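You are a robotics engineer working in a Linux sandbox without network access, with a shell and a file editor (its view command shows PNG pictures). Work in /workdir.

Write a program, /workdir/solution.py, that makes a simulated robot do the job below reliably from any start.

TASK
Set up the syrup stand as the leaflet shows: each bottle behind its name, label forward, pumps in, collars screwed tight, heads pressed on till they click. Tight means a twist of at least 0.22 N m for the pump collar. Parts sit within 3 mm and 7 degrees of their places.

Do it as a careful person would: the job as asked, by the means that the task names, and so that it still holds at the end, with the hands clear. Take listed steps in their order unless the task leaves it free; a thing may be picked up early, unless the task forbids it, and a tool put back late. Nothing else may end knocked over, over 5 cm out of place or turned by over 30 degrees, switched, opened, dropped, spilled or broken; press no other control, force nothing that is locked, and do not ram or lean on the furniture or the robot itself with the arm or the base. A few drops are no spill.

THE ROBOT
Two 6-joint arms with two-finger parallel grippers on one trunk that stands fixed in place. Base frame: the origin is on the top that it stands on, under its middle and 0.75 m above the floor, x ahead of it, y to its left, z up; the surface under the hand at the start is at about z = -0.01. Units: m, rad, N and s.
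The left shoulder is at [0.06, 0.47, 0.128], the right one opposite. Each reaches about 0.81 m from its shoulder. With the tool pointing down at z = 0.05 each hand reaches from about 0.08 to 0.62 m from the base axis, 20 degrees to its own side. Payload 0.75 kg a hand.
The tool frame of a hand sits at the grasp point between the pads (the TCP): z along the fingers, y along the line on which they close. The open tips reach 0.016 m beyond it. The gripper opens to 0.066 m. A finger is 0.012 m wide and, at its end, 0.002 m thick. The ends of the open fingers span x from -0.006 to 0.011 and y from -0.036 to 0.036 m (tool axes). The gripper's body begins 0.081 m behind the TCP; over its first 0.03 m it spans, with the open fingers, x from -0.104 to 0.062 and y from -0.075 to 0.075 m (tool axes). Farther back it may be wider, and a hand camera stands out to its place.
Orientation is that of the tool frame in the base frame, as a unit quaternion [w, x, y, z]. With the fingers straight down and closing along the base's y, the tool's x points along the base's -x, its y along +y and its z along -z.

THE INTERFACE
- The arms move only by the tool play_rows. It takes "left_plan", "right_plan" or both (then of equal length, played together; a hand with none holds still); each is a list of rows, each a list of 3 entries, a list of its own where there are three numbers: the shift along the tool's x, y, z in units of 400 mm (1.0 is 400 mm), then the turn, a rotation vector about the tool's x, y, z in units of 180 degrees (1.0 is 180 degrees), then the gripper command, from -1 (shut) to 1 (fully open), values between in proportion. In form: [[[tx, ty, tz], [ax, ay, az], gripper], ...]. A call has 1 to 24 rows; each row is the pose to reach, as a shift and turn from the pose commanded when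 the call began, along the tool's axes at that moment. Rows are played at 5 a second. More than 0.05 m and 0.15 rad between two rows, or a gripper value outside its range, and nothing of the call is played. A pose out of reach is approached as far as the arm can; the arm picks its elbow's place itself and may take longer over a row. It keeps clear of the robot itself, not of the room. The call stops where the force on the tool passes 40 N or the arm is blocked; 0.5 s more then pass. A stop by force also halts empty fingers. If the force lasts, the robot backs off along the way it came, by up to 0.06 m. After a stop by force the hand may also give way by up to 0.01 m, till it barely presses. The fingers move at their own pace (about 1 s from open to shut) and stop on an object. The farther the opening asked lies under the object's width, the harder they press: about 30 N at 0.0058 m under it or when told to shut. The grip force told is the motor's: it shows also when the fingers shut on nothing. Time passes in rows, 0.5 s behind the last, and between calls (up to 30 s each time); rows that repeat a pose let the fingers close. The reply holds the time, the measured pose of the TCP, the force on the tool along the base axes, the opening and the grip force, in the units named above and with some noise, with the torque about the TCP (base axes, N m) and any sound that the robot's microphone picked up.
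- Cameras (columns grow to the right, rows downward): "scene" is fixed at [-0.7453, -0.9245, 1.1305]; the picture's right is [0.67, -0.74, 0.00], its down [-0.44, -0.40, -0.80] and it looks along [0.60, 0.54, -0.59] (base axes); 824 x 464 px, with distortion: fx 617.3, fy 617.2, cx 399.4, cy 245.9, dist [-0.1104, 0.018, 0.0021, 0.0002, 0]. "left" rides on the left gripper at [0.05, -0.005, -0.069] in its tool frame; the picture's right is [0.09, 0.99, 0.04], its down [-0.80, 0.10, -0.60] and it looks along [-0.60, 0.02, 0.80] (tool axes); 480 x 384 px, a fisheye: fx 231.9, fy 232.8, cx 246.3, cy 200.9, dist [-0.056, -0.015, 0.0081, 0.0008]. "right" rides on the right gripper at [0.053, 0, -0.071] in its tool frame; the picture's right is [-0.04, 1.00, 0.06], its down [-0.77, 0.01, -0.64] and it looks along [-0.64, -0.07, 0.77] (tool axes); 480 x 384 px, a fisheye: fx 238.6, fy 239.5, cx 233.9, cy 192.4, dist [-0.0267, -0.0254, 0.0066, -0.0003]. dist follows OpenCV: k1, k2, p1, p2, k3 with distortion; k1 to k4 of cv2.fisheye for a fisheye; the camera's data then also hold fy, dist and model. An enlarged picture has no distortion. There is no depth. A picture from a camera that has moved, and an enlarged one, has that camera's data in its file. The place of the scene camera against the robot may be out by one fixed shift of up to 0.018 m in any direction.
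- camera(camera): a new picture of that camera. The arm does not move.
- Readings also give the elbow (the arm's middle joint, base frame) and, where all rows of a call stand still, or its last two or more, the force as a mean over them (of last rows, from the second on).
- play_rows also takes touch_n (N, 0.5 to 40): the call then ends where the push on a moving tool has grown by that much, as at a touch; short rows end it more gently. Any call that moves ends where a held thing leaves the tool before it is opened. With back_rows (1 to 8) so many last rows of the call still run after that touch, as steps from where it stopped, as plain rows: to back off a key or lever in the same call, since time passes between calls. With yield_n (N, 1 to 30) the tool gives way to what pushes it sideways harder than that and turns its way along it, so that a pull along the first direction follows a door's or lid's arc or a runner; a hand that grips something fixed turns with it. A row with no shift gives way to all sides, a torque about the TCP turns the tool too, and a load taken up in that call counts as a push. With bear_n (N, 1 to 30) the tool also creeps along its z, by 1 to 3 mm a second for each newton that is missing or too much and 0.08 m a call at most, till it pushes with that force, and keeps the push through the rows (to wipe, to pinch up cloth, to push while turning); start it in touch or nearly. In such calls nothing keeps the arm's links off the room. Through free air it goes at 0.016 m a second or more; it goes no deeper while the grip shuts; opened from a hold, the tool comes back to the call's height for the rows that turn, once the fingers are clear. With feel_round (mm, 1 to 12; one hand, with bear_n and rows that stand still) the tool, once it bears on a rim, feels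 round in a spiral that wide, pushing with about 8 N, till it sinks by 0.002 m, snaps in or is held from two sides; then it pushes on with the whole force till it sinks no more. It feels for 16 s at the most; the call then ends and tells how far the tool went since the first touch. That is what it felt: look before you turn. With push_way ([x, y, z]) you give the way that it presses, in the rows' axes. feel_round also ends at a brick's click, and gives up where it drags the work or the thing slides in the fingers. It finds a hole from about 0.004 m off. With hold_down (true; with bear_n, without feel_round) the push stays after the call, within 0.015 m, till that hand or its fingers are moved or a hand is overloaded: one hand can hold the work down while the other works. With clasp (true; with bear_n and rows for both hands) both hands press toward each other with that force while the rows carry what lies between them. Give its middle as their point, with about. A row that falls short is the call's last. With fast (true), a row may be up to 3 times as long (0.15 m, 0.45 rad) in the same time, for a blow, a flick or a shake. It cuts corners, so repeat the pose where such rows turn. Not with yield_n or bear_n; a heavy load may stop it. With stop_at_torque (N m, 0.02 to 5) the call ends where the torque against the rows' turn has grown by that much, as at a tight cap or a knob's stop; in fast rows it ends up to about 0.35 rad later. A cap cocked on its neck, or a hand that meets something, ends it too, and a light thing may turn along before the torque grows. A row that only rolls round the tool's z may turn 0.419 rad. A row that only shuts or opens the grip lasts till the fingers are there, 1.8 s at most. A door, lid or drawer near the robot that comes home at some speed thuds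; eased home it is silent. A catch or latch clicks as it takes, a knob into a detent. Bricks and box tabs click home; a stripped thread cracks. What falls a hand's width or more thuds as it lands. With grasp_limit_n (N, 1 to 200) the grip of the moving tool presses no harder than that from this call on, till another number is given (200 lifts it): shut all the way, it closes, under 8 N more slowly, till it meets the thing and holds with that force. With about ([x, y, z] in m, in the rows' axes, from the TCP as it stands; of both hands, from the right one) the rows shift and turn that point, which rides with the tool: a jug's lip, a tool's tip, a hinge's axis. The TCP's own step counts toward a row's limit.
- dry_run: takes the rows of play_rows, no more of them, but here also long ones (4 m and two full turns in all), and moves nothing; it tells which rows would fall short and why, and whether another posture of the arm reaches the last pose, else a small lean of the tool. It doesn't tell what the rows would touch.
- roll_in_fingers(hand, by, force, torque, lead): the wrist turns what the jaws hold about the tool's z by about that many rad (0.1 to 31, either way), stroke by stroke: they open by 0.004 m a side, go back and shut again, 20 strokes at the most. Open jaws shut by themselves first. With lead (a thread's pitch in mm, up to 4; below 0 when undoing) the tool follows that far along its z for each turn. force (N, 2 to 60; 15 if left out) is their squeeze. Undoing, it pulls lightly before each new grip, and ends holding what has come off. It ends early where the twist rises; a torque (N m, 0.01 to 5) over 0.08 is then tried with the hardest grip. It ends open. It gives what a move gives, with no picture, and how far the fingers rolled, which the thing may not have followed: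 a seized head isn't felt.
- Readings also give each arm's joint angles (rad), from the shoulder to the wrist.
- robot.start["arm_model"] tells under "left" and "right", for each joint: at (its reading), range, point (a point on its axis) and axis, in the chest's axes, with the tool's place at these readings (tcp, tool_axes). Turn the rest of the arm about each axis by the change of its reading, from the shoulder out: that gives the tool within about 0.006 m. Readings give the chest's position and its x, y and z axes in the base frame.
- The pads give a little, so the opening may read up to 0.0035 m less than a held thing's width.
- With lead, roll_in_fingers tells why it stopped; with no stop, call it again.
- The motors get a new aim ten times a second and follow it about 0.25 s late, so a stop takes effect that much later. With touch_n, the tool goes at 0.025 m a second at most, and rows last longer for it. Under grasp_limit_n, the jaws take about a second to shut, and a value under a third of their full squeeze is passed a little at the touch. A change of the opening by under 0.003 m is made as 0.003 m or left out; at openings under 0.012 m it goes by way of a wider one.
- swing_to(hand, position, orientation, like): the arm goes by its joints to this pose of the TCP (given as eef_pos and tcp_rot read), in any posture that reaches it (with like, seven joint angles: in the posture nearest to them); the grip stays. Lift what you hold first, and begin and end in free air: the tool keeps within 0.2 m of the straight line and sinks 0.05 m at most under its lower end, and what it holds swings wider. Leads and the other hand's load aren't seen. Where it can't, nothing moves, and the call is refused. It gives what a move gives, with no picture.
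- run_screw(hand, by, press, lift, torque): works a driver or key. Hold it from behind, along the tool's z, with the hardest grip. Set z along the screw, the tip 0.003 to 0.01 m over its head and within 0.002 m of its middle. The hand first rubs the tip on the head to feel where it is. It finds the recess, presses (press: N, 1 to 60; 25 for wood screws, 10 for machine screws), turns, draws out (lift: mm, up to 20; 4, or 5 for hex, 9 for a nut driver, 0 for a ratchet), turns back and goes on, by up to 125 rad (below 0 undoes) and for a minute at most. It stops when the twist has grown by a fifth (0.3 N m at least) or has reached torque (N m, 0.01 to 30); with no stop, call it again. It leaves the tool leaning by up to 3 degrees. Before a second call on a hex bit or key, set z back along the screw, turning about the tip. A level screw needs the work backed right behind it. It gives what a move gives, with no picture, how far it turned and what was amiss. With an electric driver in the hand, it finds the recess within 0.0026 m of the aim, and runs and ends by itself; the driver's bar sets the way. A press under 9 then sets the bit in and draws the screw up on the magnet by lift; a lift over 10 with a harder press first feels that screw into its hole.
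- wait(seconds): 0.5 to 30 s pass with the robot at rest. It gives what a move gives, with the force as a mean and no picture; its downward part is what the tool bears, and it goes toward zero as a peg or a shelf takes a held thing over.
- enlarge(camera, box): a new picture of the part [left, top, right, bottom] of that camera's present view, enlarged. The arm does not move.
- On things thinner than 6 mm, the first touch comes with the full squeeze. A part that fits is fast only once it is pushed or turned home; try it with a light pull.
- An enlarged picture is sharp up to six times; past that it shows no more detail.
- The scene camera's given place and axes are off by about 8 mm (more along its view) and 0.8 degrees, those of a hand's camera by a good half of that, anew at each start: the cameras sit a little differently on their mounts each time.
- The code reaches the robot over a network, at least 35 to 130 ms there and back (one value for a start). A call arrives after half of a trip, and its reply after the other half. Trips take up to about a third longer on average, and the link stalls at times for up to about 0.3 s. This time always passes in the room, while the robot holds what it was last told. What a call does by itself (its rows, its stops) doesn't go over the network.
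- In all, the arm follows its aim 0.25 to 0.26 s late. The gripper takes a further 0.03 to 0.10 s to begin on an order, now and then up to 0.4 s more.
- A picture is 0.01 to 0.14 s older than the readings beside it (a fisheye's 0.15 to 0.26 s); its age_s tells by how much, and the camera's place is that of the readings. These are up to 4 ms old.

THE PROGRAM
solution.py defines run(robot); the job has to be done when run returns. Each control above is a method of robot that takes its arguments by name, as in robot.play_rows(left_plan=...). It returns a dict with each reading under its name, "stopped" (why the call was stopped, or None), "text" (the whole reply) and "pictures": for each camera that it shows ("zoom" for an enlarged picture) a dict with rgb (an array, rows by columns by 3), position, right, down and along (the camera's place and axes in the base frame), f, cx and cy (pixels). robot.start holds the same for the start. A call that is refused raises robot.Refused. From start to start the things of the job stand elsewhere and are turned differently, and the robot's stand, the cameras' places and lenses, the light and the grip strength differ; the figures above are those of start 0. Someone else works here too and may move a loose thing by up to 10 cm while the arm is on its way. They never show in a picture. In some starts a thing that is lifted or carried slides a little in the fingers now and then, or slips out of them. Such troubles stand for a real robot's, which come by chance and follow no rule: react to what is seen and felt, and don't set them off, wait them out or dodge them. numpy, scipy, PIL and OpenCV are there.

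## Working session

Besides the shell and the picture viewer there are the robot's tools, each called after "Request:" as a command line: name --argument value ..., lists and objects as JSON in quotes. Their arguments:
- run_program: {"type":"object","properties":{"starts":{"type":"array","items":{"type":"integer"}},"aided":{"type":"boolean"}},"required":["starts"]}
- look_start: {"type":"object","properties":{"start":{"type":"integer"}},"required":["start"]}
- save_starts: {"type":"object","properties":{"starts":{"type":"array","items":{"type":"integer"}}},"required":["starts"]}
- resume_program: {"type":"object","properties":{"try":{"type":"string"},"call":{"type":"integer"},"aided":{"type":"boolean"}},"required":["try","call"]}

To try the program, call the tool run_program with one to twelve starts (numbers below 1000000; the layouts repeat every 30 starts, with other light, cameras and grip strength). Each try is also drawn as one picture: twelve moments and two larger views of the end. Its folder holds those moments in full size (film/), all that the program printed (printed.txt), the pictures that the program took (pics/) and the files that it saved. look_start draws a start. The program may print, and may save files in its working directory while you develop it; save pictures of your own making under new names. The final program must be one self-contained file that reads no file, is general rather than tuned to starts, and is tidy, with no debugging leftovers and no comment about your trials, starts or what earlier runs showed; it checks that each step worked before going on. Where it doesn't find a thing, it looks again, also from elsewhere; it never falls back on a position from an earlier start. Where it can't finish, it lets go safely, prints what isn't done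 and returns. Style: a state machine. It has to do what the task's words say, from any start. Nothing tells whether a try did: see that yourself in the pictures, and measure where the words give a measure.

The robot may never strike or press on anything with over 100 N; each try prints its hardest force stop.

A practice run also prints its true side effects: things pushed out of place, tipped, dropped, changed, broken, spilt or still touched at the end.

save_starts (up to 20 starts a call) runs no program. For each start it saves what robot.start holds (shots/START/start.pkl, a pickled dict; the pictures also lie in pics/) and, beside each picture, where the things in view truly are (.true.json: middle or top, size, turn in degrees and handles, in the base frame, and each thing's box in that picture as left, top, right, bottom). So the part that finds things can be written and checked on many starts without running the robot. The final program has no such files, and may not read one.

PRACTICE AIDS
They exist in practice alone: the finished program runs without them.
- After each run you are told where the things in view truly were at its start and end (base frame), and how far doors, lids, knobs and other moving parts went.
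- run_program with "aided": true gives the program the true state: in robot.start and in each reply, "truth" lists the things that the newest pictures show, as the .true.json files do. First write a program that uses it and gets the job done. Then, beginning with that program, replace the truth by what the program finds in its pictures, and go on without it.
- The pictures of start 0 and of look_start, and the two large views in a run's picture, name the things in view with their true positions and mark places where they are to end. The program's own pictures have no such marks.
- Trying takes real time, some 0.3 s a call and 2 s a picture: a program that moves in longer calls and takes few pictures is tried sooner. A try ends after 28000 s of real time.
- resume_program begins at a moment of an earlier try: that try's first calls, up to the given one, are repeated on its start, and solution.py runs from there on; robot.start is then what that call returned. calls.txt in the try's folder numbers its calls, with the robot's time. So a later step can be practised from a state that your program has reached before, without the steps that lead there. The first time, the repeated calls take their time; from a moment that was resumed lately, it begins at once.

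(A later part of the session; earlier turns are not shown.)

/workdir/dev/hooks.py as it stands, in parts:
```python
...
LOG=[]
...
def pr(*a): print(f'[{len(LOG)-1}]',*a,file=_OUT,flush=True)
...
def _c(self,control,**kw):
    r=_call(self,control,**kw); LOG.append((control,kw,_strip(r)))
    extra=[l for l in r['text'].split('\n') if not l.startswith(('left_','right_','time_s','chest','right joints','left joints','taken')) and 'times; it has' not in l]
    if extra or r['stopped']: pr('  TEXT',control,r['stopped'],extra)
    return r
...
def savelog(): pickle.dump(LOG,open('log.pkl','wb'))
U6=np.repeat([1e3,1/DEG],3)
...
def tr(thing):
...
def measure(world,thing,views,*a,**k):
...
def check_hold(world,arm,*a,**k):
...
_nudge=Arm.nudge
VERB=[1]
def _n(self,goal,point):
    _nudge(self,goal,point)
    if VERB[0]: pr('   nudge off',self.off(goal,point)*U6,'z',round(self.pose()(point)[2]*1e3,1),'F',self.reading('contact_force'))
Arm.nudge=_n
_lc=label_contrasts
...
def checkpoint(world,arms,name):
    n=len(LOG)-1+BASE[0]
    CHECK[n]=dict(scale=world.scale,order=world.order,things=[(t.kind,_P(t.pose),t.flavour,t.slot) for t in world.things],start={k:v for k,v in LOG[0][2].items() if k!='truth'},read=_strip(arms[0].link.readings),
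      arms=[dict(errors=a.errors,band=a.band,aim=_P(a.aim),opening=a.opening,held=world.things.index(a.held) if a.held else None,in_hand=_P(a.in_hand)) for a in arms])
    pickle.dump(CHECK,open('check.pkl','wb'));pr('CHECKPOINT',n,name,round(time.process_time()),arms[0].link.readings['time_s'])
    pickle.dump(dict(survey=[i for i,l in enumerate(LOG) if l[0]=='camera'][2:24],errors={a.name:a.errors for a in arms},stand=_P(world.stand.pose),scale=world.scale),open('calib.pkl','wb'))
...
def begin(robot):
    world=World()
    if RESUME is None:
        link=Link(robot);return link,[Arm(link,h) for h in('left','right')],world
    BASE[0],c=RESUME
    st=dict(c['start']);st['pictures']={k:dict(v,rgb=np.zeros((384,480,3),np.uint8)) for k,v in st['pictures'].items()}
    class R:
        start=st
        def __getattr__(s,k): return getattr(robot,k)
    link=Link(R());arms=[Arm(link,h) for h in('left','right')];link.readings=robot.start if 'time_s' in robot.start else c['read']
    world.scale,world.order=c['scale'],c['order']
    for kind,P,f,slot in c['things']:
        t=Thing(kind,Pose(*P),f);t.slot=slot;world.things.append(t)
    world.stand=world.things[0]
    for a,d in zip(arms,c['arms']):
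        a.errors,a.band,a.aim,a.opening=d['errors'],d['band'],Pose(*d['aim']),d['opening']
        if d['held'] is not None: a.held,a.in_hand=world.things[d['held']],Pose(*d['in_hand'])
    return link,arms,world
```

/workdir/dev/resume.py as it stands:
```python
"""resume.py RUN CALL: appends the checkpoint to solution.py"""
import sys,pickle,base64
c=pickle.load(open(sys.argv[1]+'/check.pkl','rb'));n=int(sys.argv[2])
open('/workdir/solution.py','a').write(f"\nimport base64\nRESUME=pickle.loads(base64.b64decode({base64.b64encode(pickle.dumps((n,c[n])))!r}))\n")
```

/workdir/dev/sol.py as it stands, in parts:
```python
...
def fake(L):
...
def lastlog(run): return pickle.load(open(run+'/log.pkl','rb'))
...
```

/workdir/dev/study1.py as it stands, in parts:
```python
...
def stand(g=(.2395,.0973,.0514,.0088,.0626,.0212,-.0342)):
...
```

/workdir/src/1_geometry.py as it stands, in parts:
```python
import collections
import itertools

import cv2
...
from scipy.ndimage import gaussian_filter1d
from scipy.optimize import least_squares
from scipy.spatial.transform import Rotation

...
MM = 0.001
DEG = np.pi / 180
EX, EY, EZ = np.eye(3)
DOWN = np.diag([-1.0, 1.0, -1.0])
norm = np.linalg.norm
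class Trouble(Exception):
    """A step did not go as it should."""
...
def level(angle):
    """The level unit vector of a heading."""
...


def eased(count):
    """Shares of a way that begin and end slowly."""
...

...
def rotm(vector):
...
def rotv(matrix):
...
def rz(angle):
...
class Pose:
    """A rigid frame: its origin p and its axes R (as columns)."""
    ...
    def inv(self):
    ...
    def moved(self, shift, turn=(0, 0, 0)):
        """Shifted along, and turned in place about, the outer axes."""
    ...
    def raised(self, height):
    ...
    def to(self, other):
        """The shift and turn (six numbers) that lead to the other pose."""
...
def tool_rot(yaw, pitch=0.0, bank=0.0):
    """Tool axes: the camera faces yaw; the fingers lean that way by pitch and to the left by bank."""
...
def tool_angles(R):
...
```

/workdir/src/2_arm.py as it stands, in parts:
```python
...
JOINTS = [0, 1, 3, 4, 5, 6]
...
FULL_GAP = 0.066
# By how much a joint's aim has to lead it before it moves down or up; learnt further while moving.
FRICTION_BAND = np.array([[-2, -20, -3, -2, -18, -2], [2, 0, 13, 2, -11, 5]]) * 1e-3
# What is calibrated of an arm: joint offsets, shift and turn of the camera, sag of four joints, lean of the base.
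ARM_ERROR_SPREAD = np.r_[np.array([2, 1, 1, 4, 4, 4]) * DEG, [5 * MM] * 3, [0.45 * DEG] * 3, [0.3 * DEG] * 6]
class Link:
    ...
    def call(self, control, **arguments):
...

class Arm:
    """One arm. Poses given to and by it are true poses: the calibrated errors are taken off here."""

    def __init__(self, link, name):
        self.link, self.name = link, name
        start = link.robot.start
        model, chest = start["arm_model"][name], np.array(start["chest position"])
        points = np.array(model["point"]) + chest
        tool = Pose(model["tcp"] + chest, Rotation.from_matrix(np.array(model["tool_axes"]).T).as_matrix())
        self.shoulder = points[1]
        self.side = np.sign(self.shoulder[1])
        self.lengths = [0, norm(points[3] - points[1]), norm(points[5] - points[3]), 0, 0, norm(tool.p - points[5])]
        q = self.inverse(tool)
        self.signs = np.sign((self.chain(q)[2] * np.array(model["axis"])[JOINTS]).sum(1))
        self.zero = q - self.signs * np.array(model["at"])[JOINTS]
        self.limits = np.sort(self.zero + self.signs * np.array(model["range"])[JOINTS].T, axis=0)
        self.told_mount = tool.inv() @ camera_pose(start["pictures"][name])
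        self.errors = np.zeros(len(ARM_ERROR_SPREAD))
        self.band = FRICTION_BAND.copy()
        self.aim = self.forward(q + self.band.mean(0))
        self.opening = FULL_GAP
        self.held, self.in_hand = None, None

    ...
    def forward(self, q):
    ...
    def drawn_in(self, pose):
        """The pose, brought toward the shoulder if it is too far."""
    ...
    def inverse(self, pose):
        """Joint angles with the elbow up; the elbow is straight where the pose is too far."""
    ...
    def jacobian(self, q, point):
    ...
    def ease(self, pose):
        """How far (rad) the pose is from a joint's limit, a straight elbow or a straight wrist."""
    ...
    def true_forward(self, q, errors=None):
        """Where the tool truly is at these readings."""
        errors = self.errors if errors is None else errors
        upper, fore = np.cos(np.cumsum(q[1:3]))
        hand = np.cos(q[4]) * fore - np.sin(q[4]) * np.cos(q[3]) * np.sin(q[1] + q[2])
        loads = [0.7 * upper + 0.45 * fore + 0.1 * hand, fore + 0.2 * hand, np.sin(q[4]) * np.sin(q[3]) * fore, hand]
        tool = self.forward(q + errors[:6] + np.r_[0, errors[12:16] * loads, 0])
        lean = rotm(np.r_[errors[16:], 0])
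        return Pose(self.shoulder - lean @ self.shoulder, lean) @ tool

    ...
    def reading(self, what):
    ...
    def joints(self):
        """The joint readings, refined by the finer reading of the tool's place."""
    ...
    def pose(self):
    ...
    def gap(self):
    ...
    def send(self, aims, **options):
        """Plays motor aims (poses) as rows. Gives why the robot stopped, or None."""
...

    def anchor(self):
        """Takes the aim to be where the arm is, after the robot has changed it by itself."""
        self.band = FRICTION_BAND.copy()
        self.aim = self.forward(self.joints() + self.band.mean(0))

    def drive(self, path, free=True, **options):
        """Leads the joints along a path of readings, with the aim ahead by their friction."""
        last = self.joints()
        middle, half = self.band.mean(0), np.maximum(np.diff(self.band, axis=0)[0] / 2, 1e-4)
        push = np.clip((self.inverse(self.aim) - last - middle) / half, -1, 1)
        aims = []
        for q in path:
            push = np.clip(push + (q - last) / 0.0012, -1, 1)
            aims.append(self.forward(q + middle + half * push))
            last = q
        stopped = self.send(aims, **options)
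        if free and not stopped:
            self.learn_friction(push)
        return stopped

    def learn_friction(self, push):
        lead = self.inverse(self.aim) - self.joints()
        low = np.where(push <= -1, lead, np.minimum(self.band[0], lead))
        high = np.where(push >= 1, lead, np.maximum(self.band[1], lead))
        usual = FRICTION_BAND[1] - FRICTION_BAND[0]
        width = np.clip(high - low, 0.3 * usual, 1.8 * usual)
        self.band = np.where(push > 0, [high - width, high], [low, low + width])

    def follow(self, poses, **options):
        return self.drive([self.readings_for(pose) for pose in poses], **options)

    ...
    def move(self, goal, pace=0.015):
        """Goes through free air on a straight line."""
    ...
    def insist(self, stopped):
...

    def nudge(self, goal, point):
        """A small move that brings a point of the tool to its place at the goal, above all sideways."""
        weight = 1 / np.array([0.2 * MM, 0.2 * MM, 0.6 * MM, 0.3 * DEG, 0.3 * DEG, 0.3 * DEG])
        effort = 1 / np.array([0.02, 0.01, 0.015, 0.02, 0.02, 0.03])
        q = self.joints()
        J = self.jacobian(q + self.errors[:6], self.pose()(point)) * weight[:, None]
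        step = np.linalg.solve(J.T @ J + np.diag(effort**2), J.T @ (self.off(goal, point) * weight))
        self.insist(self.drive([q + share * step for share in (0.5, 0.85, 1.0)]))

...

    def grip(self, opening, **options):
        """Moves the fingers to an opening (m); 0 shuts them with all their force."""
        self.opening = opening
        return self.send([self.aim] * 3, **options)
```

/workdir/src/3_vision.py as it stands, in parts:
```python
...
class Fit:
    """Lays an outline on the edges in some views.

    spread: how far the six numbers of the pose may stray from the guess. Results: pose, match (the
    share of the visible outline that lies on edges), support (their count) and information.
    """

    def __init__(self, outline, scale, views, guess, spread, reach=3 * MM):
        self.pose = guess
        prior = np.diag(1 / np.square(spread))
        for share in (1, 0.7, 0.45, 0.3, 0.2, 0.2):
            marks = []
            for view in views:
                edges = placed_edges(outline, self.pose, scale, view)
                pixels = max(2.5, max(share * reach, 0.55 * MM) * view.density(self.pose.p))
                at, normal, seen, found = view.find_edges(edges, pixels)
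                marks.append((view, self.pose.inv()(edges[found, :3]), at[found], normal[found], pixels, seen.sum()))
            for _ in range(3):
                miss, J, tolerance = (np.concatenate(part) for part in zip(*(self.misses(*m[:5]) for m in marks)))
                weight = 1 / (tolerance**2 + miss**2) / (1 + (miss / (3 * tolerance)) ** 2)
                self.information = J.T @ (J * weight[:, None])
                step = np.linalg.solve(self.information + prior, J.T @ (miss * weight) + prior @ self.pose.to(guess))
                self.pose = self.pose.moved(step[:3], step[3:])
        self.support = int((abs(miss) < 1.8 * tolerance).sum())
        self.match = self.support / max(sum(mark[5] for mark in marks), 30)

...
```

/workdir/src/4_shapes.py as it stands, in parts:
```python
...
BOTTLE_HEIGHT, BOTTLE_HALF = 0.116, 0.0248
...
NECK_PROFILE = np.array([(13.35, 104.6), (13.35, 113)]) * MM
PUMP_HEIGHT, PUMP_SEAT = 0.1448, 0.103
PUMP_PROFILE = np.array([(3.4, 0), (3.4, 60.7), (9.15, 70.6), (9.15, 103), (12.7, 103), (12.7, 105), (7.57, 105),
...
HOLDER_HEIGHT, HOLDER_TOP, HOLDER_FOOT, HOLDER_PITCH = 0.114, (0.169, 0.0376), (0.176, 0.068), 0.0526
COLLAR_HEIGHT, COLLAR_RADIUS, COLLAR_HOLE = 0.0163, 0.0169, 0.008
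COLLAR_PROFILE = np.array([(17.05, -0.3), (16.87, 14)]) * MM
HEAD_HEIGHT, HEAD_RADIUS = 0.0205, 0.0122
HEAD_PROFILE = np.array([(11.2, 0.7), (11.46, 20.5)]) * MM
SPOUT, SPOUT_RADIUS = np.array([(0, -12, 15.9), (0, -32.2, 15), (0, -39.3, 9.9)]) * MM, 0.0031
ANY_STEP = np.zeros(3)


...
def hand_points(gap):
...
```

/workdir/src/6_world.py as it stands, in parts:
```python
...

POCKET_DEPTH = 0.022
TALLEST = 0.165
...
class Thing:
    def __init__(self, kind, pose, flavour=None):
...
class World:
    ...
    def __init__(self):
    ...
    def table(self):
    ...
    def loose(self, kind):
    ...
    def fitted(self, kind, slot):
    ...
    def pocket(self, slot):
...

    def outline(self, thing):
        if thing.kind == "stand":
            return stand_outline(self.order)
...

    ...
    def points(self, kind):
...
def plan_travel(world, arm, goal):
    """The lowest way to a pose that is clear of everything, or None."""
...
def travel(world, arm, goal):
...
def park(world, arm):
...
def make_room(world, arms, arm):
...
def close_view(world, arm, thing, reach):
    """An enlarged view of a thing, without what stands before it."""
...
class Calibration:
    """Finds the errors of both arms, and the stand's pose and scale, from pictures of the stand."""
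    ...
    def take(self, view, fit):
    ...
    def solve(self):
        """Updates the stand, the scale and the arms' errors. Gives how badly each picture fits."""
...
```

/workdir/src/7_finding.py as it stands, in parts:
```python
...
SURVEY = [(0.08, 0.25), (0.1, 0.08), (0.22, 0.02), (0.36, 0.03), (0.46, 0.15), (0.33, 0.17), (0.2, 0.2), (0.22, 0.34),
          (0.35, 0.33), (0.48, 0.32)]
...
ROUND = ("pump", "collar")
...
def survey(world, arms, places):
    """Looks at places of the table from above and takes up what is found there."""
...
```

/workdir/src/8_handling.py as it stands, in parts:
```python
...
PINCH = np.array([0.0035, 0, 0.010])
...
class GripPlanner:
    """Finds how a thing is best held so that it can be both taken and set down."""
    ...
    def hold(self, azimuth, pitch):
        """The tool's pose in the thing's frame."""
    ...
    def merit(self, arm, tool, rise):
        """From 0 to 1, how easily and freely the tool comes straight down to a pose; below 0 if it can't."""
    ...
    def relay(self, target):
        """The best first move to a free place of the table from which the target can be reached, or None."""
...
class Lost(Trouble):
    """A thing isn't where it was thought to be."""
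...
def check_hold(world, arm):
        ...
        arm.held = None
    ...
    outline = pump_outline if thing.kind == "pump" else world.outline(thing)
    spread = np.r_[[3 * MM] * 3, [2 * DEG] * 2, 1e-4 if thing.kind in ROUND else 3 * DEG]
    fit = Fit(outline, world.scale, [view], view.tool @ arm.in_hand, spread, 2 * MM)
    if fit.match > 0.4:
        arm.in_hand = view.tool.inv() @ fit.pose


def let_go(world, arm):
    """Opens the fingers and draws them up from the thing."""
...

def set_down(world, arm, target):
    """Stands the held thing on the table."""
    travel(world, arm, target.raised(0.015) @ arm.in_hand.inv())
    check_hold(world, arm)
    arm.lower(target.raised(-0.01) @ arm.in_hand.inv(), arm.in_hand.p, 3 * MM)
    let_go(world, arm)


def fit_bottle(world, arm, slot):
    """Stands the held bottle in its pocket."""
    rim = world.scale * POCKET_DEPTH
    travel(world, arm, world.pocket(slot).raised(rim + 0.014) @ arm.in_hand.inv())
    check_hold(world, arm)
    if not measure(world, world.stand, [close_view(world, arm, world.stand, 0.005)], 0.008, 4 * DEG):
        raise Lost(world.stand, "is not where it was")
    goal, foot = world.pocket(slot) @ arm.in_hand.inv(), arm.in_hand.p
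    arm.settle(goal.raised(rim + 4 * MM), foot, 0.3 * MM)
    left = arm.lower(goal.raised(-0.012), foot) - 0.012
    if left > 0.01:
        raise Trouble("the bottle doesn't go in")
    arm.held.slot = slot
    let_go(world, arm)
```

```bash
cd /workdir && cat > tmp/q1.py <<'E'
import sys; sys.path.insert(0,'dev')
from sol import *
def chain(runs,h):
    L=lastlog('runs/013_start0')[:runs[1]+1]+lastlog(runs[0])[1:];link,A=fake(L);a=A[h]
    C=Pose(a.reading('eef_pos'),DOWN);out=[]
    for n,(c,kw,r) in enumerate(L):
        if h+'_plan' not in kw: continue
        w=kw[h+'_plan'][-1];C=C@Pose(np.array(w[0])*.4,rotm(np.array(w[1])*np.pi));link.readings=r
        out.append((n-runs[1],C,a.joints(),a.reading('joint angles'),a.reading('eef_pos'),r['time_s']))
    return a,out
if __name__=='__main__':
    a,O=chain(('runs/020_start0',174),'right')
    for n,C,q,raw,p,t in O:
        if 3<=n<=27: print(n,(np.round((q-O[-130][2])*1e3)).astype(int),'q',(Rotation.from_matrix(C.R).as_quat()*100).round(2),'rv',(rotv(C.R)*100).round(2),'x',(C.R[:,0]*100).round(1),'y',(C.R[:,1]*100).round(1),'eul',Rotation.from_matrix(C.R).as_euler('xyz',True).round(2))
E
./mk >/dev/null; python3 tmp/q1.py | ./sq 200
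```

```text
3 [0 0 0 0 0 0] q [-26. 96.17 4.67 7.32] rv [-78.09 288.8 14.03] x [-85.4 -49.3 -16.5] y [-50.7 86. 5.2] eul [176.99 9.5 -149.99]
4 [-1 0 0 2 0 -1] q [-25.91 96.19 4.68 7.32] rv [-77.8 288.89 14.05] x [-85.5 -49.2 -16.5] y [-50.5 86.1 5.2] eul [176.97 9.5 -150.1]
5 [-1 0 0 2 0 -1] q [-25.81 96.22 4.69 7.31] rv [-77.52 288.98 14.07] x [-85.6 -49. -16.5] y [-50.4 86.2 5.2] eul [176.95 9.49 -150.22]
6 [0 0 0 2 -7 7] q [-25.72 96.25 4.69 7.31] rv [-77.23 289.06 14.1] x [-85.7 -48.8 -16.5] y [-50.2 86.3 5.3] eul [176.93 9.49 -150.34]
7 [0 0 -1 2 -7 7] q [-25.62 96.27 4.7 7.3] rv [-76.94 289.15 14.12] x [-85.8 -48.6 -16.5] y [-50. 86.4 5.3] eul [176.91 9.48 -150.45]
8 [0 0 -1 2 -7 7] q [-25.52 96.3 4.71 7.3] rv [-76.66 289.23 14.14] x [-85.9 -48.5 -16.5] y [-49.8 86.5 5.3] eul [176.9 9.47 -150.57]
9 [0 0 -1 2 -7 7] q [-25.43 96.32 4.72 7.29] rv [-76.37 289.32 14.16] x [-86. -48.3 -16.4] y [-49.7 86.6 5.4] eul [176.88 9.47 -150.68]
10 [0 0 -1 2 -7 7] q [-25.33 96.35 4.72 7.29] rv [-76.08 289.4 14.19] x [-86.1 -48.1 -16.4] y [-49.5 86.7 5.4] eul [176.86 9.46 -150.8]
11 [0 0 -1 -2 -6 18] q [-25.23 96.37 4.73 7.28] rv [-75.8 289.48 14.21] x [-86.2 -47.9 -16.4] y [-49.3 86.8 5.4] eul [176.84 9.45 -150.92]
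12 [0 0 0 -2 -5 18] q [-25.14 96.4 4.74 7.28] rv [-75.51 289.57 14.23] x [-86.3 -47.8 -16.4] y [-49.2 86.9 5.5] eul [176.82 9.45 -151.03]
13 [3 0 -1 -2 -5 20] q [-25.04 96.42 4.74 7.27] rv [-75.22 289.65 14.25] x [-86.4 -47.6 -16.4] y [-49. 87. 5.5] eul [176.8 9.44 -151.15]
14 [3 0 -1 -2 -5 20] q [-24.94 96.45 4.75 7.27] rv [-74.93 289.73 14.27] x [-86.5 -47.4 -16.4] y [-48.8 87.1 5.5] eul [176.78 9.43 -151.26]
15 [3 0 -1 -2 -5 27] q [-24.85 96.47 4.76 7.26] rv [-74.65 289.82 14.3] x [-86.6 -47.3 -16.4] y [-48.6 87.2 5.6] eul [176.76 9.43 -151.38]
16 [3 0 -1 -2 -5 27] q [-24.75 96.5 4.77 7.26] rv [-74.36 289.9 14.32] x [-86.7 -47.1 -16.4] y [-48.5 87.3 5.6] eul [176.74 9.42 -151.5]
17 [3 0 -1 -2 -5 27] q [-24.65 96.52 4.77 7.25] rv [-74.07 289.98 14.34] x [-86.8 -46.9 -16.4] y [-48.3 87.4 5.6] eul [176.72 9.42 -151.61]
18 [3 0 -1 -2 -5 27] q [-24.56 96.55 4.78 7.25] rv [-73.78 290.07 14.36] x [-86.9 -46.7 -16.3] y [-48.1 87.5 5.7] eul [176.7 9.41 -151.73]
19 [3 0 -1 -2 -5 27] q [-24.46 96.57 4.79 7.25] rv [-73.49 290.15 14.39] x [-87. -46.6 -16.3] y [-47.9 87.6 5.7] eul [176.69 9.4 -151.84]
20 [3 1 -1 0 -4 30] q [-24.37 96.6 4.8 7.24] rv [-73.21 290.23 14.41] x [-87.1 -46.4 -16.3] y [-47.8 87.7 5.7] eul [176.67 9.4 -151.96]
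21 [3 1 -1 0 -4 30] q [-24.27 96.62 4.8 7.24] rv [-72.92 290.31 14.43] x [-87.2 -46.2 -16.3] y [-47.6 87.8 5.8] eul [176.65 9.39 -152.08]
22 [3 1 -1 0 -4 30] q [-24.17 96.65 4.81 7.23] rv [-72.63 290.39 14.45] x [-87.3 -46. -16.3] y [-47.4 87.9 5.8] eul [176.63 9.38 -152.19]
23 [3 1 -1 0 -4 30] q [-24.08 96.67 4.82 7.23] rv [-72.34 290.47 14.47] x [-87.4 -45.9 -16.3] y [-47.2 87.9 5.8] eul [176.61 9.38 -152.31]
24 [3 1 0 0 -3 34] q [-23.98 96.69 4.82 7.22] rv [-72.05 290.55 14.5] x [-87.5 -45.7 -16.3] y [-47.1 88. 5.9] eul [176.59 9.37 -152.42]
25 [3 1 0 2 -3 34] q [-23.88 96.72 4.83 7.22] rv [-71.76 290.63 14.52] x [-87.6 -45.5 -16.3] y [-46.9 88.1 5.9] eul [176.57 9.36 -152.54]
26 [3 1 0 1 -8 41] q [-23.79 96.74 4.84 7.21] rv [-71.48 290.71 14.54] x [-87.6 -45.3 -16.3] y [-46.7 88.2 5.9] eul [176.55 9.35 -152.66]
27 [3 1 0 -2 -4 46] q [-23.69 96.76 4.85 7.21] rv [-71.19 290.79 14.56] x [-87.7 -45.1 -16.2] y [-46.5 88.3 6.] eul [176.53 9.35 -152.77]
```

```bash
cd /workdir && cat > dev/exp8.py <<'E'

def run(robot):
    link,arms,world=begin(robot);VERB[0]=0
    try:
        a=arms[1];park(world,arms[0]);home=Pose(world.pocket(1).p+.17*EZ,tool_rot(.6,10*DEG));travel(world,a,home)
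        np.set_printoptions(precision=1);E=np.eye(6)
        def go(q):
            P=a.forward(q);like=np.zeros(7);like[JOINTS]=(q-a.zero)*a.signs
            r=link.call('swing_to',hand=a.name,position=P.p.tolist(),orientation=np.roll(Rotation.from_matrix(P.R).as_quat(),1).tolist(),like=like.tolist());a.aim=P
        def test(name,j,d,n,show):
            D=[];t=link.readings['time_s']
            for i in range(n):
                q0=a.joints();go(a.inverse(a.aim)+E[j]*d*1e-3);D.append(a.joints()-q0)
            D=np.array(D)*1e3;pr(name,j,*[D[:,s] for s in show],'rms',np.sqrt((D**2).mean(0)),'lead',(a.inverse(a.aim)-a.joints())*1e3,(link.readings['time_s']-t)/n)
        test('same',5,0,3,[1,2,4])
        test('j6',5,2,12,[5])
        test('sh',1,-15,2,[1])
        test('sh',1,2.5,14,[1,4])
        test('waist',0,1,14,[0])
        test('wrist',4,2,12,[4,3])
    except Trouble as e: pr('TROUBLE',e);print(e)
    finally: savelog()
E
./mk dev/hooks.py dev/exp8.py && python3 dev/resume.py runs/013_start0 174
```

```text
1599 solution.py
```

Request:
resume_program --try "013_start0" --call 174 --aided true

```text
start 0: the program ran to its end; ended at 339 s after 60 calls; force stops 0; side effects: none; picture: runs/021_start0/film.png
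truly, at the start (base frame, m): vanilla syrup bottle middle [0.169, 0.133, 0.046], turned -138.0 degrees; syrup pump middle [0.334, -0.319, 0.071], turned -47.0 degrees; cherry syrup bottle middle [0.423, 0.297, 0.046], turned 12.0 degrees; syrup pump middle [0.376, -0.348, 0.071], turned 18.0 degrees; mint syrup bottle middle [0.455, 0.148, 0.046], turned -90.0 degrees; syrup pump middle [0.417, -0.377, 0.071], turned -29.0 degrees; pump collar middle [0.313, 0.175, -0.002], turned -119.0 degrees; pump head middle [0.271, -0.2, 0.0], turned 152.0 degrees; pump collar middle [0.248, 0.109, -0.002], turned -18.0 degrees; pump head middle [0.188, -0.111, 0.0], turned -100.0 degrees; pump collar middle [0.236, 0.015, -0.002], turned -126.0 degrees; pump head middle [0.152, -0.163, 0.0], turned -98.0 degrees; pump holder middle [0.376, -0.348, 0.046], turned -35.0 degrees; syrup stand middle [0.357, -0.042, 0.005], turned -102.0 degrees; syrup stand leaflet middle [0.562, -0.066, 0.123], turned -100.0 degrees; wooden hopper lid middle [0.377, 0.405, 0.0], turned -111.0 degrees
truly, at the end (base frame, m): vanilla syrup bottle middle [0.169, 0.133, 0.046], turned -138.0 degrees; syrup pump middle [0.334, -0.319, 0.071], turned -47.0 degrees; cherry syrup bottle middle [0.423, 0.297, 0.046], turned 12.0 degrees; syrup pump middle [0.376, -0.348, 0.071], turned 18.0 degrees; mint syrup bottle middle [0.349, -0.118, 0.056], turned -103.0 degrees; syrup pump middle [0.417, -0.377, 0.071], turned -29.0 degrees; pump collar middle [0.313, 0.175, -0.002], turned -119.0 degrees; pump head middle [0.271, -0.2, 0.0], turned 152.0 degrees; pump collar middle [0.248, 0.109, -0.002], turned -18.0 degrees; pump head middle [0.188, -0.111, 0.0], turned -100.0 degrees; pump collar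 middle [0.236, 0.015, -0.002], turned -126.0 degrees; pump head middle [0.152, -0.163, 0.0], turned -98.0 degrees; syrup stand middle [0.357, -0.042, 0.005], turned -102.0 degrees; syrup stand leaflet middle [0.562, -0.066, 0.123], turned -100.0 degrees; copper grounds spout middle [0.296, 0.534, 0.009], turned -136.0 degrees; timer knob middle [0.34, 0.481, -0.001], turned -116.0 degrees
```

```bash
cd /workdir && cat runs/021_start0/out.txt | ./sq 320 | uniq -f1 | head -20
```

```text
[6] same 5 [6.9 .1 .] [-.8 .1 .] [-6.7 -. .] rms [.1 4. .5 . 3.8 .] lead [2. -9.4 -9.2 2.5 -10.2 -.9] .8000000000000114
[18] j6 5 [.6 . . . 8.9 -. . . 6.8 . . .] rms [.1 .1 .2 .3 2.1 3.2] lead [2. -9.3 -8.7 1.3 .5 6.9] .7833333333333314
[20] sh 1 [.3 -2.6] rms [.5 1.9 .9 1.6 5.8 .8] lead [1.7 -37.1 -7.1 -1. -3.2 5.7] .8000000000000114
[34] sh 1 [-1.1 -.1 . -.1 -.4 . .2 .1 . -.1 .2 2.2 .2 -.1] [-3.6 1.9 . -3.3 1.3 . -4.5 6.9 . . -6. 5.4 -1.5 -2.5] rms [.2 .7 .6 .6 3.5 .1] lead [1.9 -3.1 -9.6 -.7 2.7 5.7] .7857142857142857
[48] waist 0 [1.5 .9 .7 .4 1.1 1.9 .9 1.3 -.6 . . 1.2 1.3 .2] rms [1. 1.2 .2 1.2 1.4 2.2] lead [5.2 -8. -10. -2.8 -3.1 2.] .7857142857142857
[60] wrist 4 [. . . 7.1 .1 . . . 6.7 .1 . .] [. . . -.5 . . . . -.3 -. . .] rms [.7 .1 .1 .2 2.8 .8] lead [3. -8.2 -10.3 -2. 6.8 -1.3] .7833333333333314
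```

```bash
cd /workdir
cp -r src /tmp/src_bak1; python3 - <<'E'
import re
s=open('src/2_arm.py').read()
a=s.index("# By how much a joint's aim");b=s.index("# What is calibrated of an arm")
s=s[:a]+'''# The joints' stiffness (N m a rad), how far gravity draws them from their aims, and how far friction holds them back.
STIFFNESS = np.array([200, 290, 270, 90, 110, 40])
SAG = np.array([0, -22, -7.5, 6, -3, 0]) * 1e-3
FRICTION, FRICTION_OF_LOAD = 2e-3, 0.52
'''+s[b:]
s=s.replace('''class Arm:
''','''def gravity_loads(q):
    """How much of its greatest gravity load each joint bears, roughly."""
    upper, fore = np.cos(np.cumsum(q[1:3]))
    hand = np.cos(q[4]) * fore - np.sin(q[4]) * np.cos(q[3]) * np.sin(q[1] + q[2])
    return np.array([0, 0.7 * upper + 0.45 * fore + 0.1 * hand, fore + 0.2 * hand, np.sin(q[4]) * np.sin(q[3]) * fore, hand, 0])


class Arm:
''')
a=s.index("        upper, fore = np.cos(np.cumsum(q[1:3]))\n        hand");b=s.index("        lean = rotm(np.r_[errors[16:], 0])")
s=s[:a]+"        tool = self.forward(q + errors[:6] + np.r_[0, errors[12:16], 0] * gravity_loads(q))\n"+s[b:]
s=s.replace('''        self.band = FRICTION_BAND.copy()
        self.aim = self.forward(q + self.band.mean(0))
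''','''        self.aim, self.bias = tool, np.zeros(6)
''')
a=s.index("    def anchor(self):");b=s.index("    def follow(self")
s=s[:a]+'''    def anchor(self):
        """Gives the motors a known aim that holds the arm where it is."""
        q, like = self.joints(), np.zeros(7)
        like[JOINTS] = self.signs * (q - self.zero)
        self.aim, self.bias = self.forward(q), np.zeros(6)
        aim = self.forward(q + self.lead(q, 0))
        with contextlib.suppress(Trouble):
            self.link.call("swing_to", hand=self.name, position=aim.p.tolist(), like=like.tolist(),
                           orientation=np.roll(Rotation.from_matrix(aim.R).as_quat(), 1).tolist())
            self.aim = aim

    def lead(self, q, ways, push=0.0):
        """How far the aims lie ahead of joints that move in some ways (-1 to 1), while the tool pushes down (N)."""
        weight = WEIGHTS.get(self.held.kind, 0) if self.held else 0
        sag = SAG * gravity_loads(q) + self.jacobian(q, self.forward(q).p)[2] * (weight - push) / STIFFNESS
        return sag + ways * (FRICTION + FRICTION_OF_LOAD * abs(sag)) + self.bias

    def drive(self, path, push=0.0, learn=0.5, **options):
        """Leads the joints along a path of readings. A share of the miss at its end is made up for from then on."""
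        last, ways, aims = self.joints(), np.zeros(6), []
        for q in path:
            ways = np.clip(ways + (q - last) / 0.0012, -1, 1)
            aims.append(self.forward(q + self.lead(q, ways, push)))
            last = q
        stopped = self.send(aims, **options)
        if not stopped:
            self.bias = np.clip(self.bias + learn * (last - self.joints()), -0.015, 0.015)
        return stopped

'''+s[b:]
a=s.index("    def nudge(self");b=s.index("    def grip(self")
s=s[:a]+'''    def nudge(self, goal, point, rise, **options):
        """A small move that brings a point of the tool in line with its place at the goal, while it rises or sinks."""
        weight = 1 / np.array([0.2 * MM, 0.2 * MM, 3 * MM, 0.4 * DEG, 0.4 * DEG, 0.4 * DEG])
        effort = 1 / np.array([0.02, 0.002, 0.004, 0.02, 0.02, 0.03])
        q, off = self.joints(), self.off(goal, point) * [1, 1, 0, 1, 1, 1]
        J = self.jacobian(q + self.errors[:6], self.pose()(point))
        weighted = J * weight[:, None]
        step = np.linalg.solve(weighted.T @ weighted + np.diag(effort**2), weighted.T @ (off * weight))
        step += np.linalg.solve(J, np.r_[rise * EZ, 0, 0, 0])
        shares = np.linspace(0, 1, 3 + int(abs(rise) / (3 * MM)))[1:]
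        self.insist(self.drive([q + share * step for share in shares], **options))

    def settle(self, goal, point, within=0.5 * MM, tries=6):
        for _ in range(tries):
            off = self.off(goal, point)
            rise = off[2] if abs(off[2]) > within + MM else 0.0
            if norm(off[:2]) < within and not rise and norm(off[3:]) < 0.8 * DEG:
                return
            self.nudge(goal, point, rise, learn=0.35)

    def lower(self, goal, point, push=3.0, step=4 * MM, free=np.inf):
        """Goes down in steps to the goal, or till it is borne against a push (N). Gives the height that is left.

        Nothing is met higher than free above the goal.
        """
        height, pushing = -self.off(goal, point)[2], 0.0
        while height > MM and pushing <= push:
            before, down = height, np.clip(height, 2 * MM, step)
            self.nudge(goal, point, -down, push=pushing, learn=0.35 * (height - down > free))
            height = -self.off(goal, point)[2]
            pushing = pushing + push / 2 if before - height < 0.3 * down else 0.0
        return height

'''+s[b:]
open('src/2_arm.py','w').write(s)
s=open('src/1_geometry.py').read()
s=s.replace("import collections\n","import collections\nimport contextlib\n").replace("from scipy.optimize import least_squares\n","")
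open('src/1_geometry.py','w').write(s)
s=open('src/4_shapes.py').read()
s=s.replace("ANY_STEP = np.zeros(3)\n",'WEIGHTS = {"bottle": 3.0}\nANY_STEP = np.zeros(3)\n')
open('src/4_shapes.py','w').write(s)
s=open('src/6_world.py').read()
s=s.replace("POCKET_DEPTH = 0.022","POCKET_DEPTH = 0.0217")
open('src/6_world.py','w').write(s)
s=open('dev/hooks.py').read()
s=s.replace("band=a.band,","bias=a.bias,").replace("a.errors,a.band,a.aim,a.opening=d['errors'],d['band'],","a.errors,a.bias,a.aim,a.opening=d['errors'],d.get('bias',np.zeros(6)),")
a=s.index("def _n(self");b=s.index("Arm.nudge=_n")
s=s[:a]+'''def _n(self,goal,point,rise,**k):
    _nudge(self,goal,point,rise,**k)
    if VERB[0]: pr('  n',round(rise*1e3,1),k.get('push',0),'off',(self.off(goal,point)*U6).round(1),'z',round(self.pose()(point)[2]*1e3,1),'F',self.reading('contact_force').round().astype(int))
'''+s[b:]
s=s.replace("'left joints','taken'))","'left joints','taken','stops so far'))")
s+='''
DRIVES=[]
_drive=Arm.drive
def _d(self,path,push=0.,learn=.5,**k):
    last,ways=self.joints(),np.zeros(6)
    for q in path: ways=np.clip(ways+(q-last)/.0012,-1,1);last=q
    r=_drive(self,path,push,learn,**k);q=self.joints()
    DRIVES.append(dict(n=len(LOG)-1,h=self.name,rows=len(path),ways=ways,want=last,q=q,aim=self.inverse(self.aim),held=self.held and self.held.kind,push=push,learn=learn,J=self.jacobian(q,self.forward(q).p),miss=self.forward(q).to(self.forward(last))))
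    return r
Arm.drive=_d
def savelog(): pickle.dump(LOG,open('log.pkl','wb'));pickle.dump(DRIVES,open('drives.pkl','wb'))
'''
open('dev/hooks.py','w').write(s)
E
grep -n least_squares src/*.py; python3 - <<'E'
import pickle
c=pickle.load(open('/workdir/runs/013_start0/check.pkl','rb'));print(c[132]['scale'])
E
```

```text
0.9721730714887419
```

```bash
cd /workdir && python3 - <<'E'
s=open('src/3_vision.py').read()
s=s.replace('''    def __init__(self, outline, scale, views, guess, spread, reach=3 * MM):
        self.pose = guess
        prior = np.diag(1 / np.square(spread))
''','''    def __init__(self, outline, scale, views, guess, spread, reach=3 * MM, axes=(EX, EY, EZ)):
        self.pose = guess
        root = np.kron(np.eye(2), axes) / spread
        prior = root @ root.T
''').replace("spread: how far the six numbers of the pose may stray from the guess. Results: pose, match (the\n    share","spread: how far the pose may stray from the guess, along and about the axes. Results: pose, match (the\n    share")
open('src/3_vision.py','w').write(s)
s=open('src/8_handling.py').read()
s=s.replace('''    spread = np.r_[[3 * MM] * 3, [2 * DEG] * 2, 1e-4 if thing.kind in ROUND else 3 * DEG]
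    fit = Fit(outline, world.scale, [view], view.tool @ arm.in_hand, spread, 2 * MM)
''','''    guess, closing = view.tool @ arm.in_hand, view.tool.R[:, 1]
    axes = np.array([np.cross(closing, guess.R[:, 2]), closing, guess.R[:, 2]]).T
    spread = [3 * MM, MM, 3 * MM, 0.3 * DEG, 2 * DEG, {"bottle": 0.2 * DEG, "head": 3 * DEG}.get(thing.kind, 1e-4)]
    fit = Fit(outline, world.scale, [view], guess, spread, 2 * MM, axes)
''')
a=s.index("def set_down(")
s=s[:a]+'''def set_down(world, arm, target):
    """Stands the held thing on the table."""
    travel(world, arm, target.raised(0.015) @ arm.in_hand.inv())
    check_hold(world, arm)
    arm.lower(target.raised(-0.01) @ arm.in_hand.inv(), arm.in_hand.p, 2.0, free=0.013)
    let_go(world, arm)


def sight(world, arm, thing, hover):
    """Measures a thing in the stand from near the hover pose, with the load out of the way."""
    top = thing.pose(world.points(thing.kind)[:, 2].max() * EZ)
    for tip, ahead, up in sorted(itertools.product(range(5), range(4), range(4)), key=norm):
        pose = hover @ Pose(PINCH, rotm(-EY * tip * 8 * DEG)) @ Pose(-PINCH - 0.015 * ahead * EX)
        pose = pose.raised(0.02 * up + 0.002 * tip)
        x, _, z = pose.inv()(top) - arm.told_mount.p
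        if np.arctan2(-x, z) < 12 * DEG and arm.ease(pose) > 0 and plan_travel(world, arm, pose):
            travel(world, arm, pose)
            return measure(world, thing, [close_view(world, arm, thing, 0.012)], 0.01, tilt=DEG)
    return False


def peck(arm, seat, point, rim, depth, spacing):
    """Brings the held thing down past a narrow place, trying all round its aim. Gives the seat as found, or None.

    At the height rim over its seat it is borne unless it fits; depth lower it is sure to be in.
    """
    for number in range(30):
        aim = seat.moved(spacing * np.sqrt(number) * level(2.4 * number))
        goal = aim.raised(rim - depth) @ arm.in_hand.inv()
        if number:
            arm.nudge(goal, point, arm.off(goal, point)[2] + depth + 4 * MM, learn=0.2)
        arm.settle(goal.raised(depth + 4 * MM), point, tries=2)
        if arm.lower(goal, point, 2.0, free=depth + 2 * MM) < 1.5 * MM:
            return aim
    return None


def fit_bottle(world, arm, slot, target):
    """Stands the held bottle in its pocket."""
    rim = world.scale * POCKET_DEPTH
    travel(world, arm, target.raised(rim + 0.014) @ arm.in_hand.inv())
    check_hold(world, arm)
    if not measure(world, world.stand, [close_view(world, arm, world.stand, 0.005)], 0.008, 4 * DEG):
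        raise Lost(world.stand, "is not where it was")
    seat = peck(arm, world.pocket(slot), arm.in_hand.p, rim, 7 * MM, 0.5 * MM)
    if not seat or arm.lower(seat.raised(-0.01) @ arm.in_hand.inv(), arm.in_hand.p, 4.0) > 0.016:
        raise Trouble("the bottle doesn't go in")


def fit_pump(world, arm, slot, target):
    bottle, scale = world.fitted("bottle", slot), world.scale
    travel(world, arm, target.raised(scale * PUMP_SEAT + 0.012) @ arm.in_hand.inv())
    check_hold(world, arm)
    if not measure(world, bottle, [close_view(world, arm, bottle, 0.008)], 0.008, 4 * DEG):
        raise Lost(bottle, "is not where it was")
    goal = Pose(world.seat("pump", slot).p, target.R) @ arm.in_hand.inv()
    arm.settle(goal.raised(scale * PUMP_SEAT + 0.008), arm.in_hand.p, 1.5 * MM)
    arm.move(goal.raised(0.05), 0.008)
    if arm.lower(goal.raised(-0.01), arm.in_hand(0.08 * EZ), 3.0, free=0.05) > 0.016:
        raise Trouble("the pump doesn't go in")


def fit_collar(world, arm, slot, target):
    pump, scale = world.fitted("pump", slot), world.scale
    tip = pump.pose(scale * PUMP_HEIGHT * EZ)[2] - target.p[2]
    if not sight(world, arm, pump, target.raised(tip + 0.012) @ arm.in_hand.inv()):
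        raise Lost(pump, "is not where it was")
    check_hold(world, arm)
    step = pump.pose(scale * PUMP_STEP * EZ)
    seat, hole = Pose([*step[:2], target.p[2]], target.R), arm.in_hand(scale * COLLAR_ROOF * EZ)
    rim = step[2] - seat.p[2] - scale * COLLAR_ROOF
    goal = seat @ arm.in_hand.inv()
    arm.move(goal.raised(tip + 0.01), 0.008)
    arm.settle(goal.raised(tip + 0.006), hole, MM)
    arm.lower(goal.raised(rim + 4 * MM), hole, 2.0, 6 * MM, free=0)
    seat = peck(arm, seat, hole, rim, 5 * MM, 0.3 * MM)
    if not seat:
        raise Trouble("the collar doesn't go over the pump")
    arm.lower(seat @ arm.in_hand.inv(), hole, 4.0)


def fit_head(world, arm, slot, target):
    pump, scale = world.fitted("pump", slot), world.scale
    if not sight(world, arm, pump, target.raised(scale * HEAD_SOCKET + 0.014) @ arm.in_hand.inv()):
        raise Lost(pump, "is not where it was")
    check_hold(world, arm)
    goal = world.seat("head", slot) @ arm.in_hand.inv()
    arm.move(goal.raised(scale * HEAD_SOCKET + 0.014), 0.008)
    arm.lower(goal.raised(scale * HEAD_SOCKET + 0.005), arm.in_hand.p, free=0)
    arm.settle(goal.raised(scale * HEAD_SOCKET + 0.004), arm.in_hand.p)
    arm.lower(goal.raised(-0.01), arm.in_hand.p)
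    for push in (5, 8, 12, 16, 20, 24, 28):
        arm.nudge(goal, arm.in_hand.p, -2 * MM, push=push, learn=0)
        if "click" in arm.link.readings["text"]:
            break


'''
open('src/8_handling.py','w').write(s)
s=open('src/4_shapes.py').read()
s=s.replace("PUMP_HEIGHT, PUMP_SEAT = 0.1448, 0.103","PUMP_HEIGHT, PUMP_STEP, PUMP_SEAT = 0.1448, 0.1244, 0.103")
s=s.replace("COLLAR_HEIGHT, COLLAR_RADIUS, COLLAR_HOLE = 0.0163, 0.0169, 0.008","COLLAR_HEIGHT, COLLAR_ROOF, COLLAR_RADIUS, COLLAR_HOLE = 0.0163, 0.0143, 0.0169, 0.008")
s=s.replace("HEAD_HEIGHT, HEAD_RADIUS = 0.0205, 0.0122","HEAD_HEIGHT, HEAD_SOCKET, HEAD_RADIUS = 0.0205, 0.01, 0.0122")
open('src/4_shapes.py','w').write(s)
s=open('src/6_world.py').read()
s=s.replace('''    def outline(self, thing):
''','''    def seat(self, kind, slot):
        """Where a part is to end, by the part that it goes on."""
        if kind == "bottle":
            return self.pocket(slot)
        below, height = {"pump": ("bottle", BOTTLE_HEIGHT - PUMP_SEAT), "collar": ("pump", PUMP_SEAT + 2 * MM - COLLAR_ROOF),
                         "head": ("pump", PUMP_HEIGHT - HEAD_SOCKET)}[kind]
        return Pose(self.fitted(below, slot).pose(self.scale * height * EZ), rz(self.stand.pose.yaw))

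    def outline(self, thing):
''')
open('src/6_world.py','w').write(s)
E
cat > dev/exp10.py <<'E'

def screw(world,arm,slot):
    collar=arm.held;scale=world.scale
    axis=arm.pose()(arm.in_hand.p);axis[:2]=world.seat('collar',slot).p[:2]
    g=GripPlanner(world,[arm],collar,slot);g.hand=hand_points(.044)
    best=None
    for pitch in (0,8,16,24,32):
        az=list(range(350,-360,-10));run=[]
        for z in az:
            tool=Pose(axis)@g.hold(z,pitch);ok=g.merit(arm,tool,.01)>0.1
            if not ok or run and abs(arm.inverse(tool)-arm.inverse(Pose(axis)@g.hold(run[-1],pitch))).max()>.5: run=[]
            if ok: run=run+[z]
            if not best or len(run)>len(best[1])+2: best=(pitch,run)
    pitch,run=best;pr('strokes',pitch,run[0],run[-1]);k=max(0,(len(run)-19)//2);run=run[k:k+19]
    arm.held=None;collar.pose=Pose(axis)
    for stroke in range(10):
        arm.grip(.046)
        start=Pose(axis)@g.hold(run[0],pitch)
        if stroke==0:
            arm.move(arm.drawn_in(arm.pose().raised(.06)));travel(world,arm,arm.drawn_in(start.raised(.06)));arm.move(start.raised(.02),.008);arm.lower(start,PINCH,free=0)
        else: arm.follow([Pose(axis)@g.hold(z,pitch) for z in run[-1]+(run[0]-run[-1])*eased(24)])
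        arm.settle(start,PINCH);close_view(world,arm,collar,.01)
        arm.grip(0,grasp_limit_n=15);pr('gap',arm.gap(),arm.reading('grasp_force'),arm.reading('ft_torque'),tr(collar))
        Z=np.linspace(run[0],run[-1],1+4*((len(run)+1)//3))[1:].reshape(-1,4)
        for zs in Z:
            poses=[Pose(axis-EZ*.003*(run[0]-z)/360)@g.hold(z,pitch) for z in zs]
            arm.follow(poses,push=2,learn=0)
            pr('  turn',zs[-1],'off',(arm.off(poses[-1],PINCH)*U6).round(1),'T',arm.reading('ft_torque'),'F',arm.reading('contact_force').round(),tr(collar)[1:])
            if arm.reading('ft_torque')[2]>.2: break
        axis=axis-EZ*.003*(run[0]-zs[-1])/360
        if arm.reading('ft_torque')[2]>.2: break
    arm.grip(.046,grasp_limit_n=200);close_view(world,arm,collar,.01);arm.move(arm.drawn_in(arm.pose().raised(.06)))

def do(world,arms,kind,slot):
    while not world.fitted(kind,slot):
        T=[t for t in world.loose(kind) if t.flavour in (None,world.order[slot])];seat=world.seat(kind,slot)
        G=[GripPlanner(world,arms,t,slot) for t in T]
        M=[m for m in (g.best(g.thing.pose,seat,g.handle.rise_to) for g in G) if m];direct=bool(M)
        m=max(M,key=lambda m:m.merit) if M else G[0].relay(seat);b=m.thing
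        pr('MOVE',b,slot,direct,round(m.merit,2),m.arm.name,tool_angles((b.pose@m.hold).R)/DEG,tool_angles((m.target@m.hold).R)[0]/DEG)
        v=VERB[0];VERB[0]=0;make_room(world,arms,m.arm);take(world,m);VERB[0]=v
        if direct:
            globals()['fit_'+kind](world,m.arm,slot,m.target);b.slot=slot
            if kind=='collar': checkpoint(world,arms,'collar on');screw(world,m.arm,slot)
            else: let_go(world,m.arm)
        else: set_down(world,m.arm,m.target)
        measure(world,b,[close_view(world,m.arm,b,.008)],.006);pr('rel',seat.to(b.pose)*U6)
        checkpoint(world,arms,kind)

def run(robot):
    link,arms,world=begin(robot)
    try:
        for a in arms: a.anchor()
        if not world.stand:
            for a in arms: park(world,a)
            Calibration(world,arms).run();checkpoint(world,arms,'calibrated')
            survey(world,arms,SURVEY);pr([str(t) for t in world.things]);checkpoint(world,arms,'surveyed')
        for kind in KINDS:
            for slot in (2,1,0): do(world,arms,kind,slot)
    except Trouble as e: pr('TROUBLE',e);print(e)
    finally: savelog()
KINDS=('bottle','pump')
E
./mk dev/hooks.py dev/exp10.py && python3 dev/resume.py runs/013_start0 174
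```

```text
1745 solution.py
```

Request:
resume_program --try "013_start0" --call 174 --aided true

```text
start 0: the program ran to its end; ended at 515 s after 155 calls; force stops 0; side effects: sy pump0 is still touched; picture: runs/022_start0/film.png
truly, at the start (base frame, m): vanilla syrup bottle middle [0.169, 0.133, 0.046], turned -138.0 degrees; syrup pump middle [0.334, -0.319, 0.071], turned -47.0 degrees; cherry syrup bottle middle [0.423, 0.297, 0.046], turned 12.0 degrees; syrup pump middle [0.376, -0.348, 0.071], turned 18.0 degrees; mint syrup bottle middle [0.455, 0.148, 0.046], turned -90.0 degrees; syrup pump middle [0.417, -0.377, 0.071], turned -29.0 degrees; pump collar middle [0.313, 0.175, -0.002], turned -119.0 degrees; pump head middle [0.271, -0.2, 0.0], turned 152.0 degrees; pump collar middle [0.248, 0.109, -0.002], turned -18.0 degrees; pump head middle [0.188, -0.111, 0.0], turned -100.0 degrees; pump collar middle [0.236, 0.015, -0.002], turned -126.0 degrees; pump head middle [0.152, -0.163, 0.0], turned -98.0 degrees; pump holder middle [0.376, -0.348, 0.046], turned -35.0 degrees; syrup stand middle [0.357, -0.042, 0.005], turned -102.0 degrees; syrup stand leaflet middle [0.562, -0.066, 0.123], turned -100.0 degrees; wooden hopper lid middle [0.377, 0.405, 0.0], turned -111.0 degrees
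truly, at the end (base frame, m): vanilla syrup bottle middle [0.382, 0.031, 0.056], turned -102.0 degrees; syrup pump middle [0.333, -0.32, 0.184], turned -48.0 degrees; cherry syrup bottle middle [0.366, -0.044, 0.056], turned -102.0 degrees; syrup pump middle [0.367, -0.043, 0.082], turned -142.0 degrees; mint syrup bottle middle [0.349, -0.118, 0.056], turned -103.0 degrees; syrup pump middle [0.349, -0.118, 0.082], turned -98.0 degrees; pump collar middle [0.313, 0.175, -0.002], turned -119.0 degrees; pump head middle [0.271, -0.2, 0.0], turned 152.0 degrees; pump collar middle [0.248, 0.109, -0.002], turned -18.0 degrees; pump head middle [0.188, -0.111, 0.0], turned -100.0 degrees; pump collar middle [0.236, 0.015, -0.002], turned -126.0 degrees; pump head middle [0.152, -0.163, 0.0], turned -98.0 degrees; pump holder middle [0.374, -0.349, 0.046], turned -35.0 degrees; copper grounds spout middle [0.296, 0.534, 0.009], turned -136.0 degrees; timer knob middle [0.34, 0.481, -0.001], turned -116.0 degrees; wooden hopper lid middle [0.377, 0.405, 0.0], turned -111.0 degrees
the right arm finds no clear way
```

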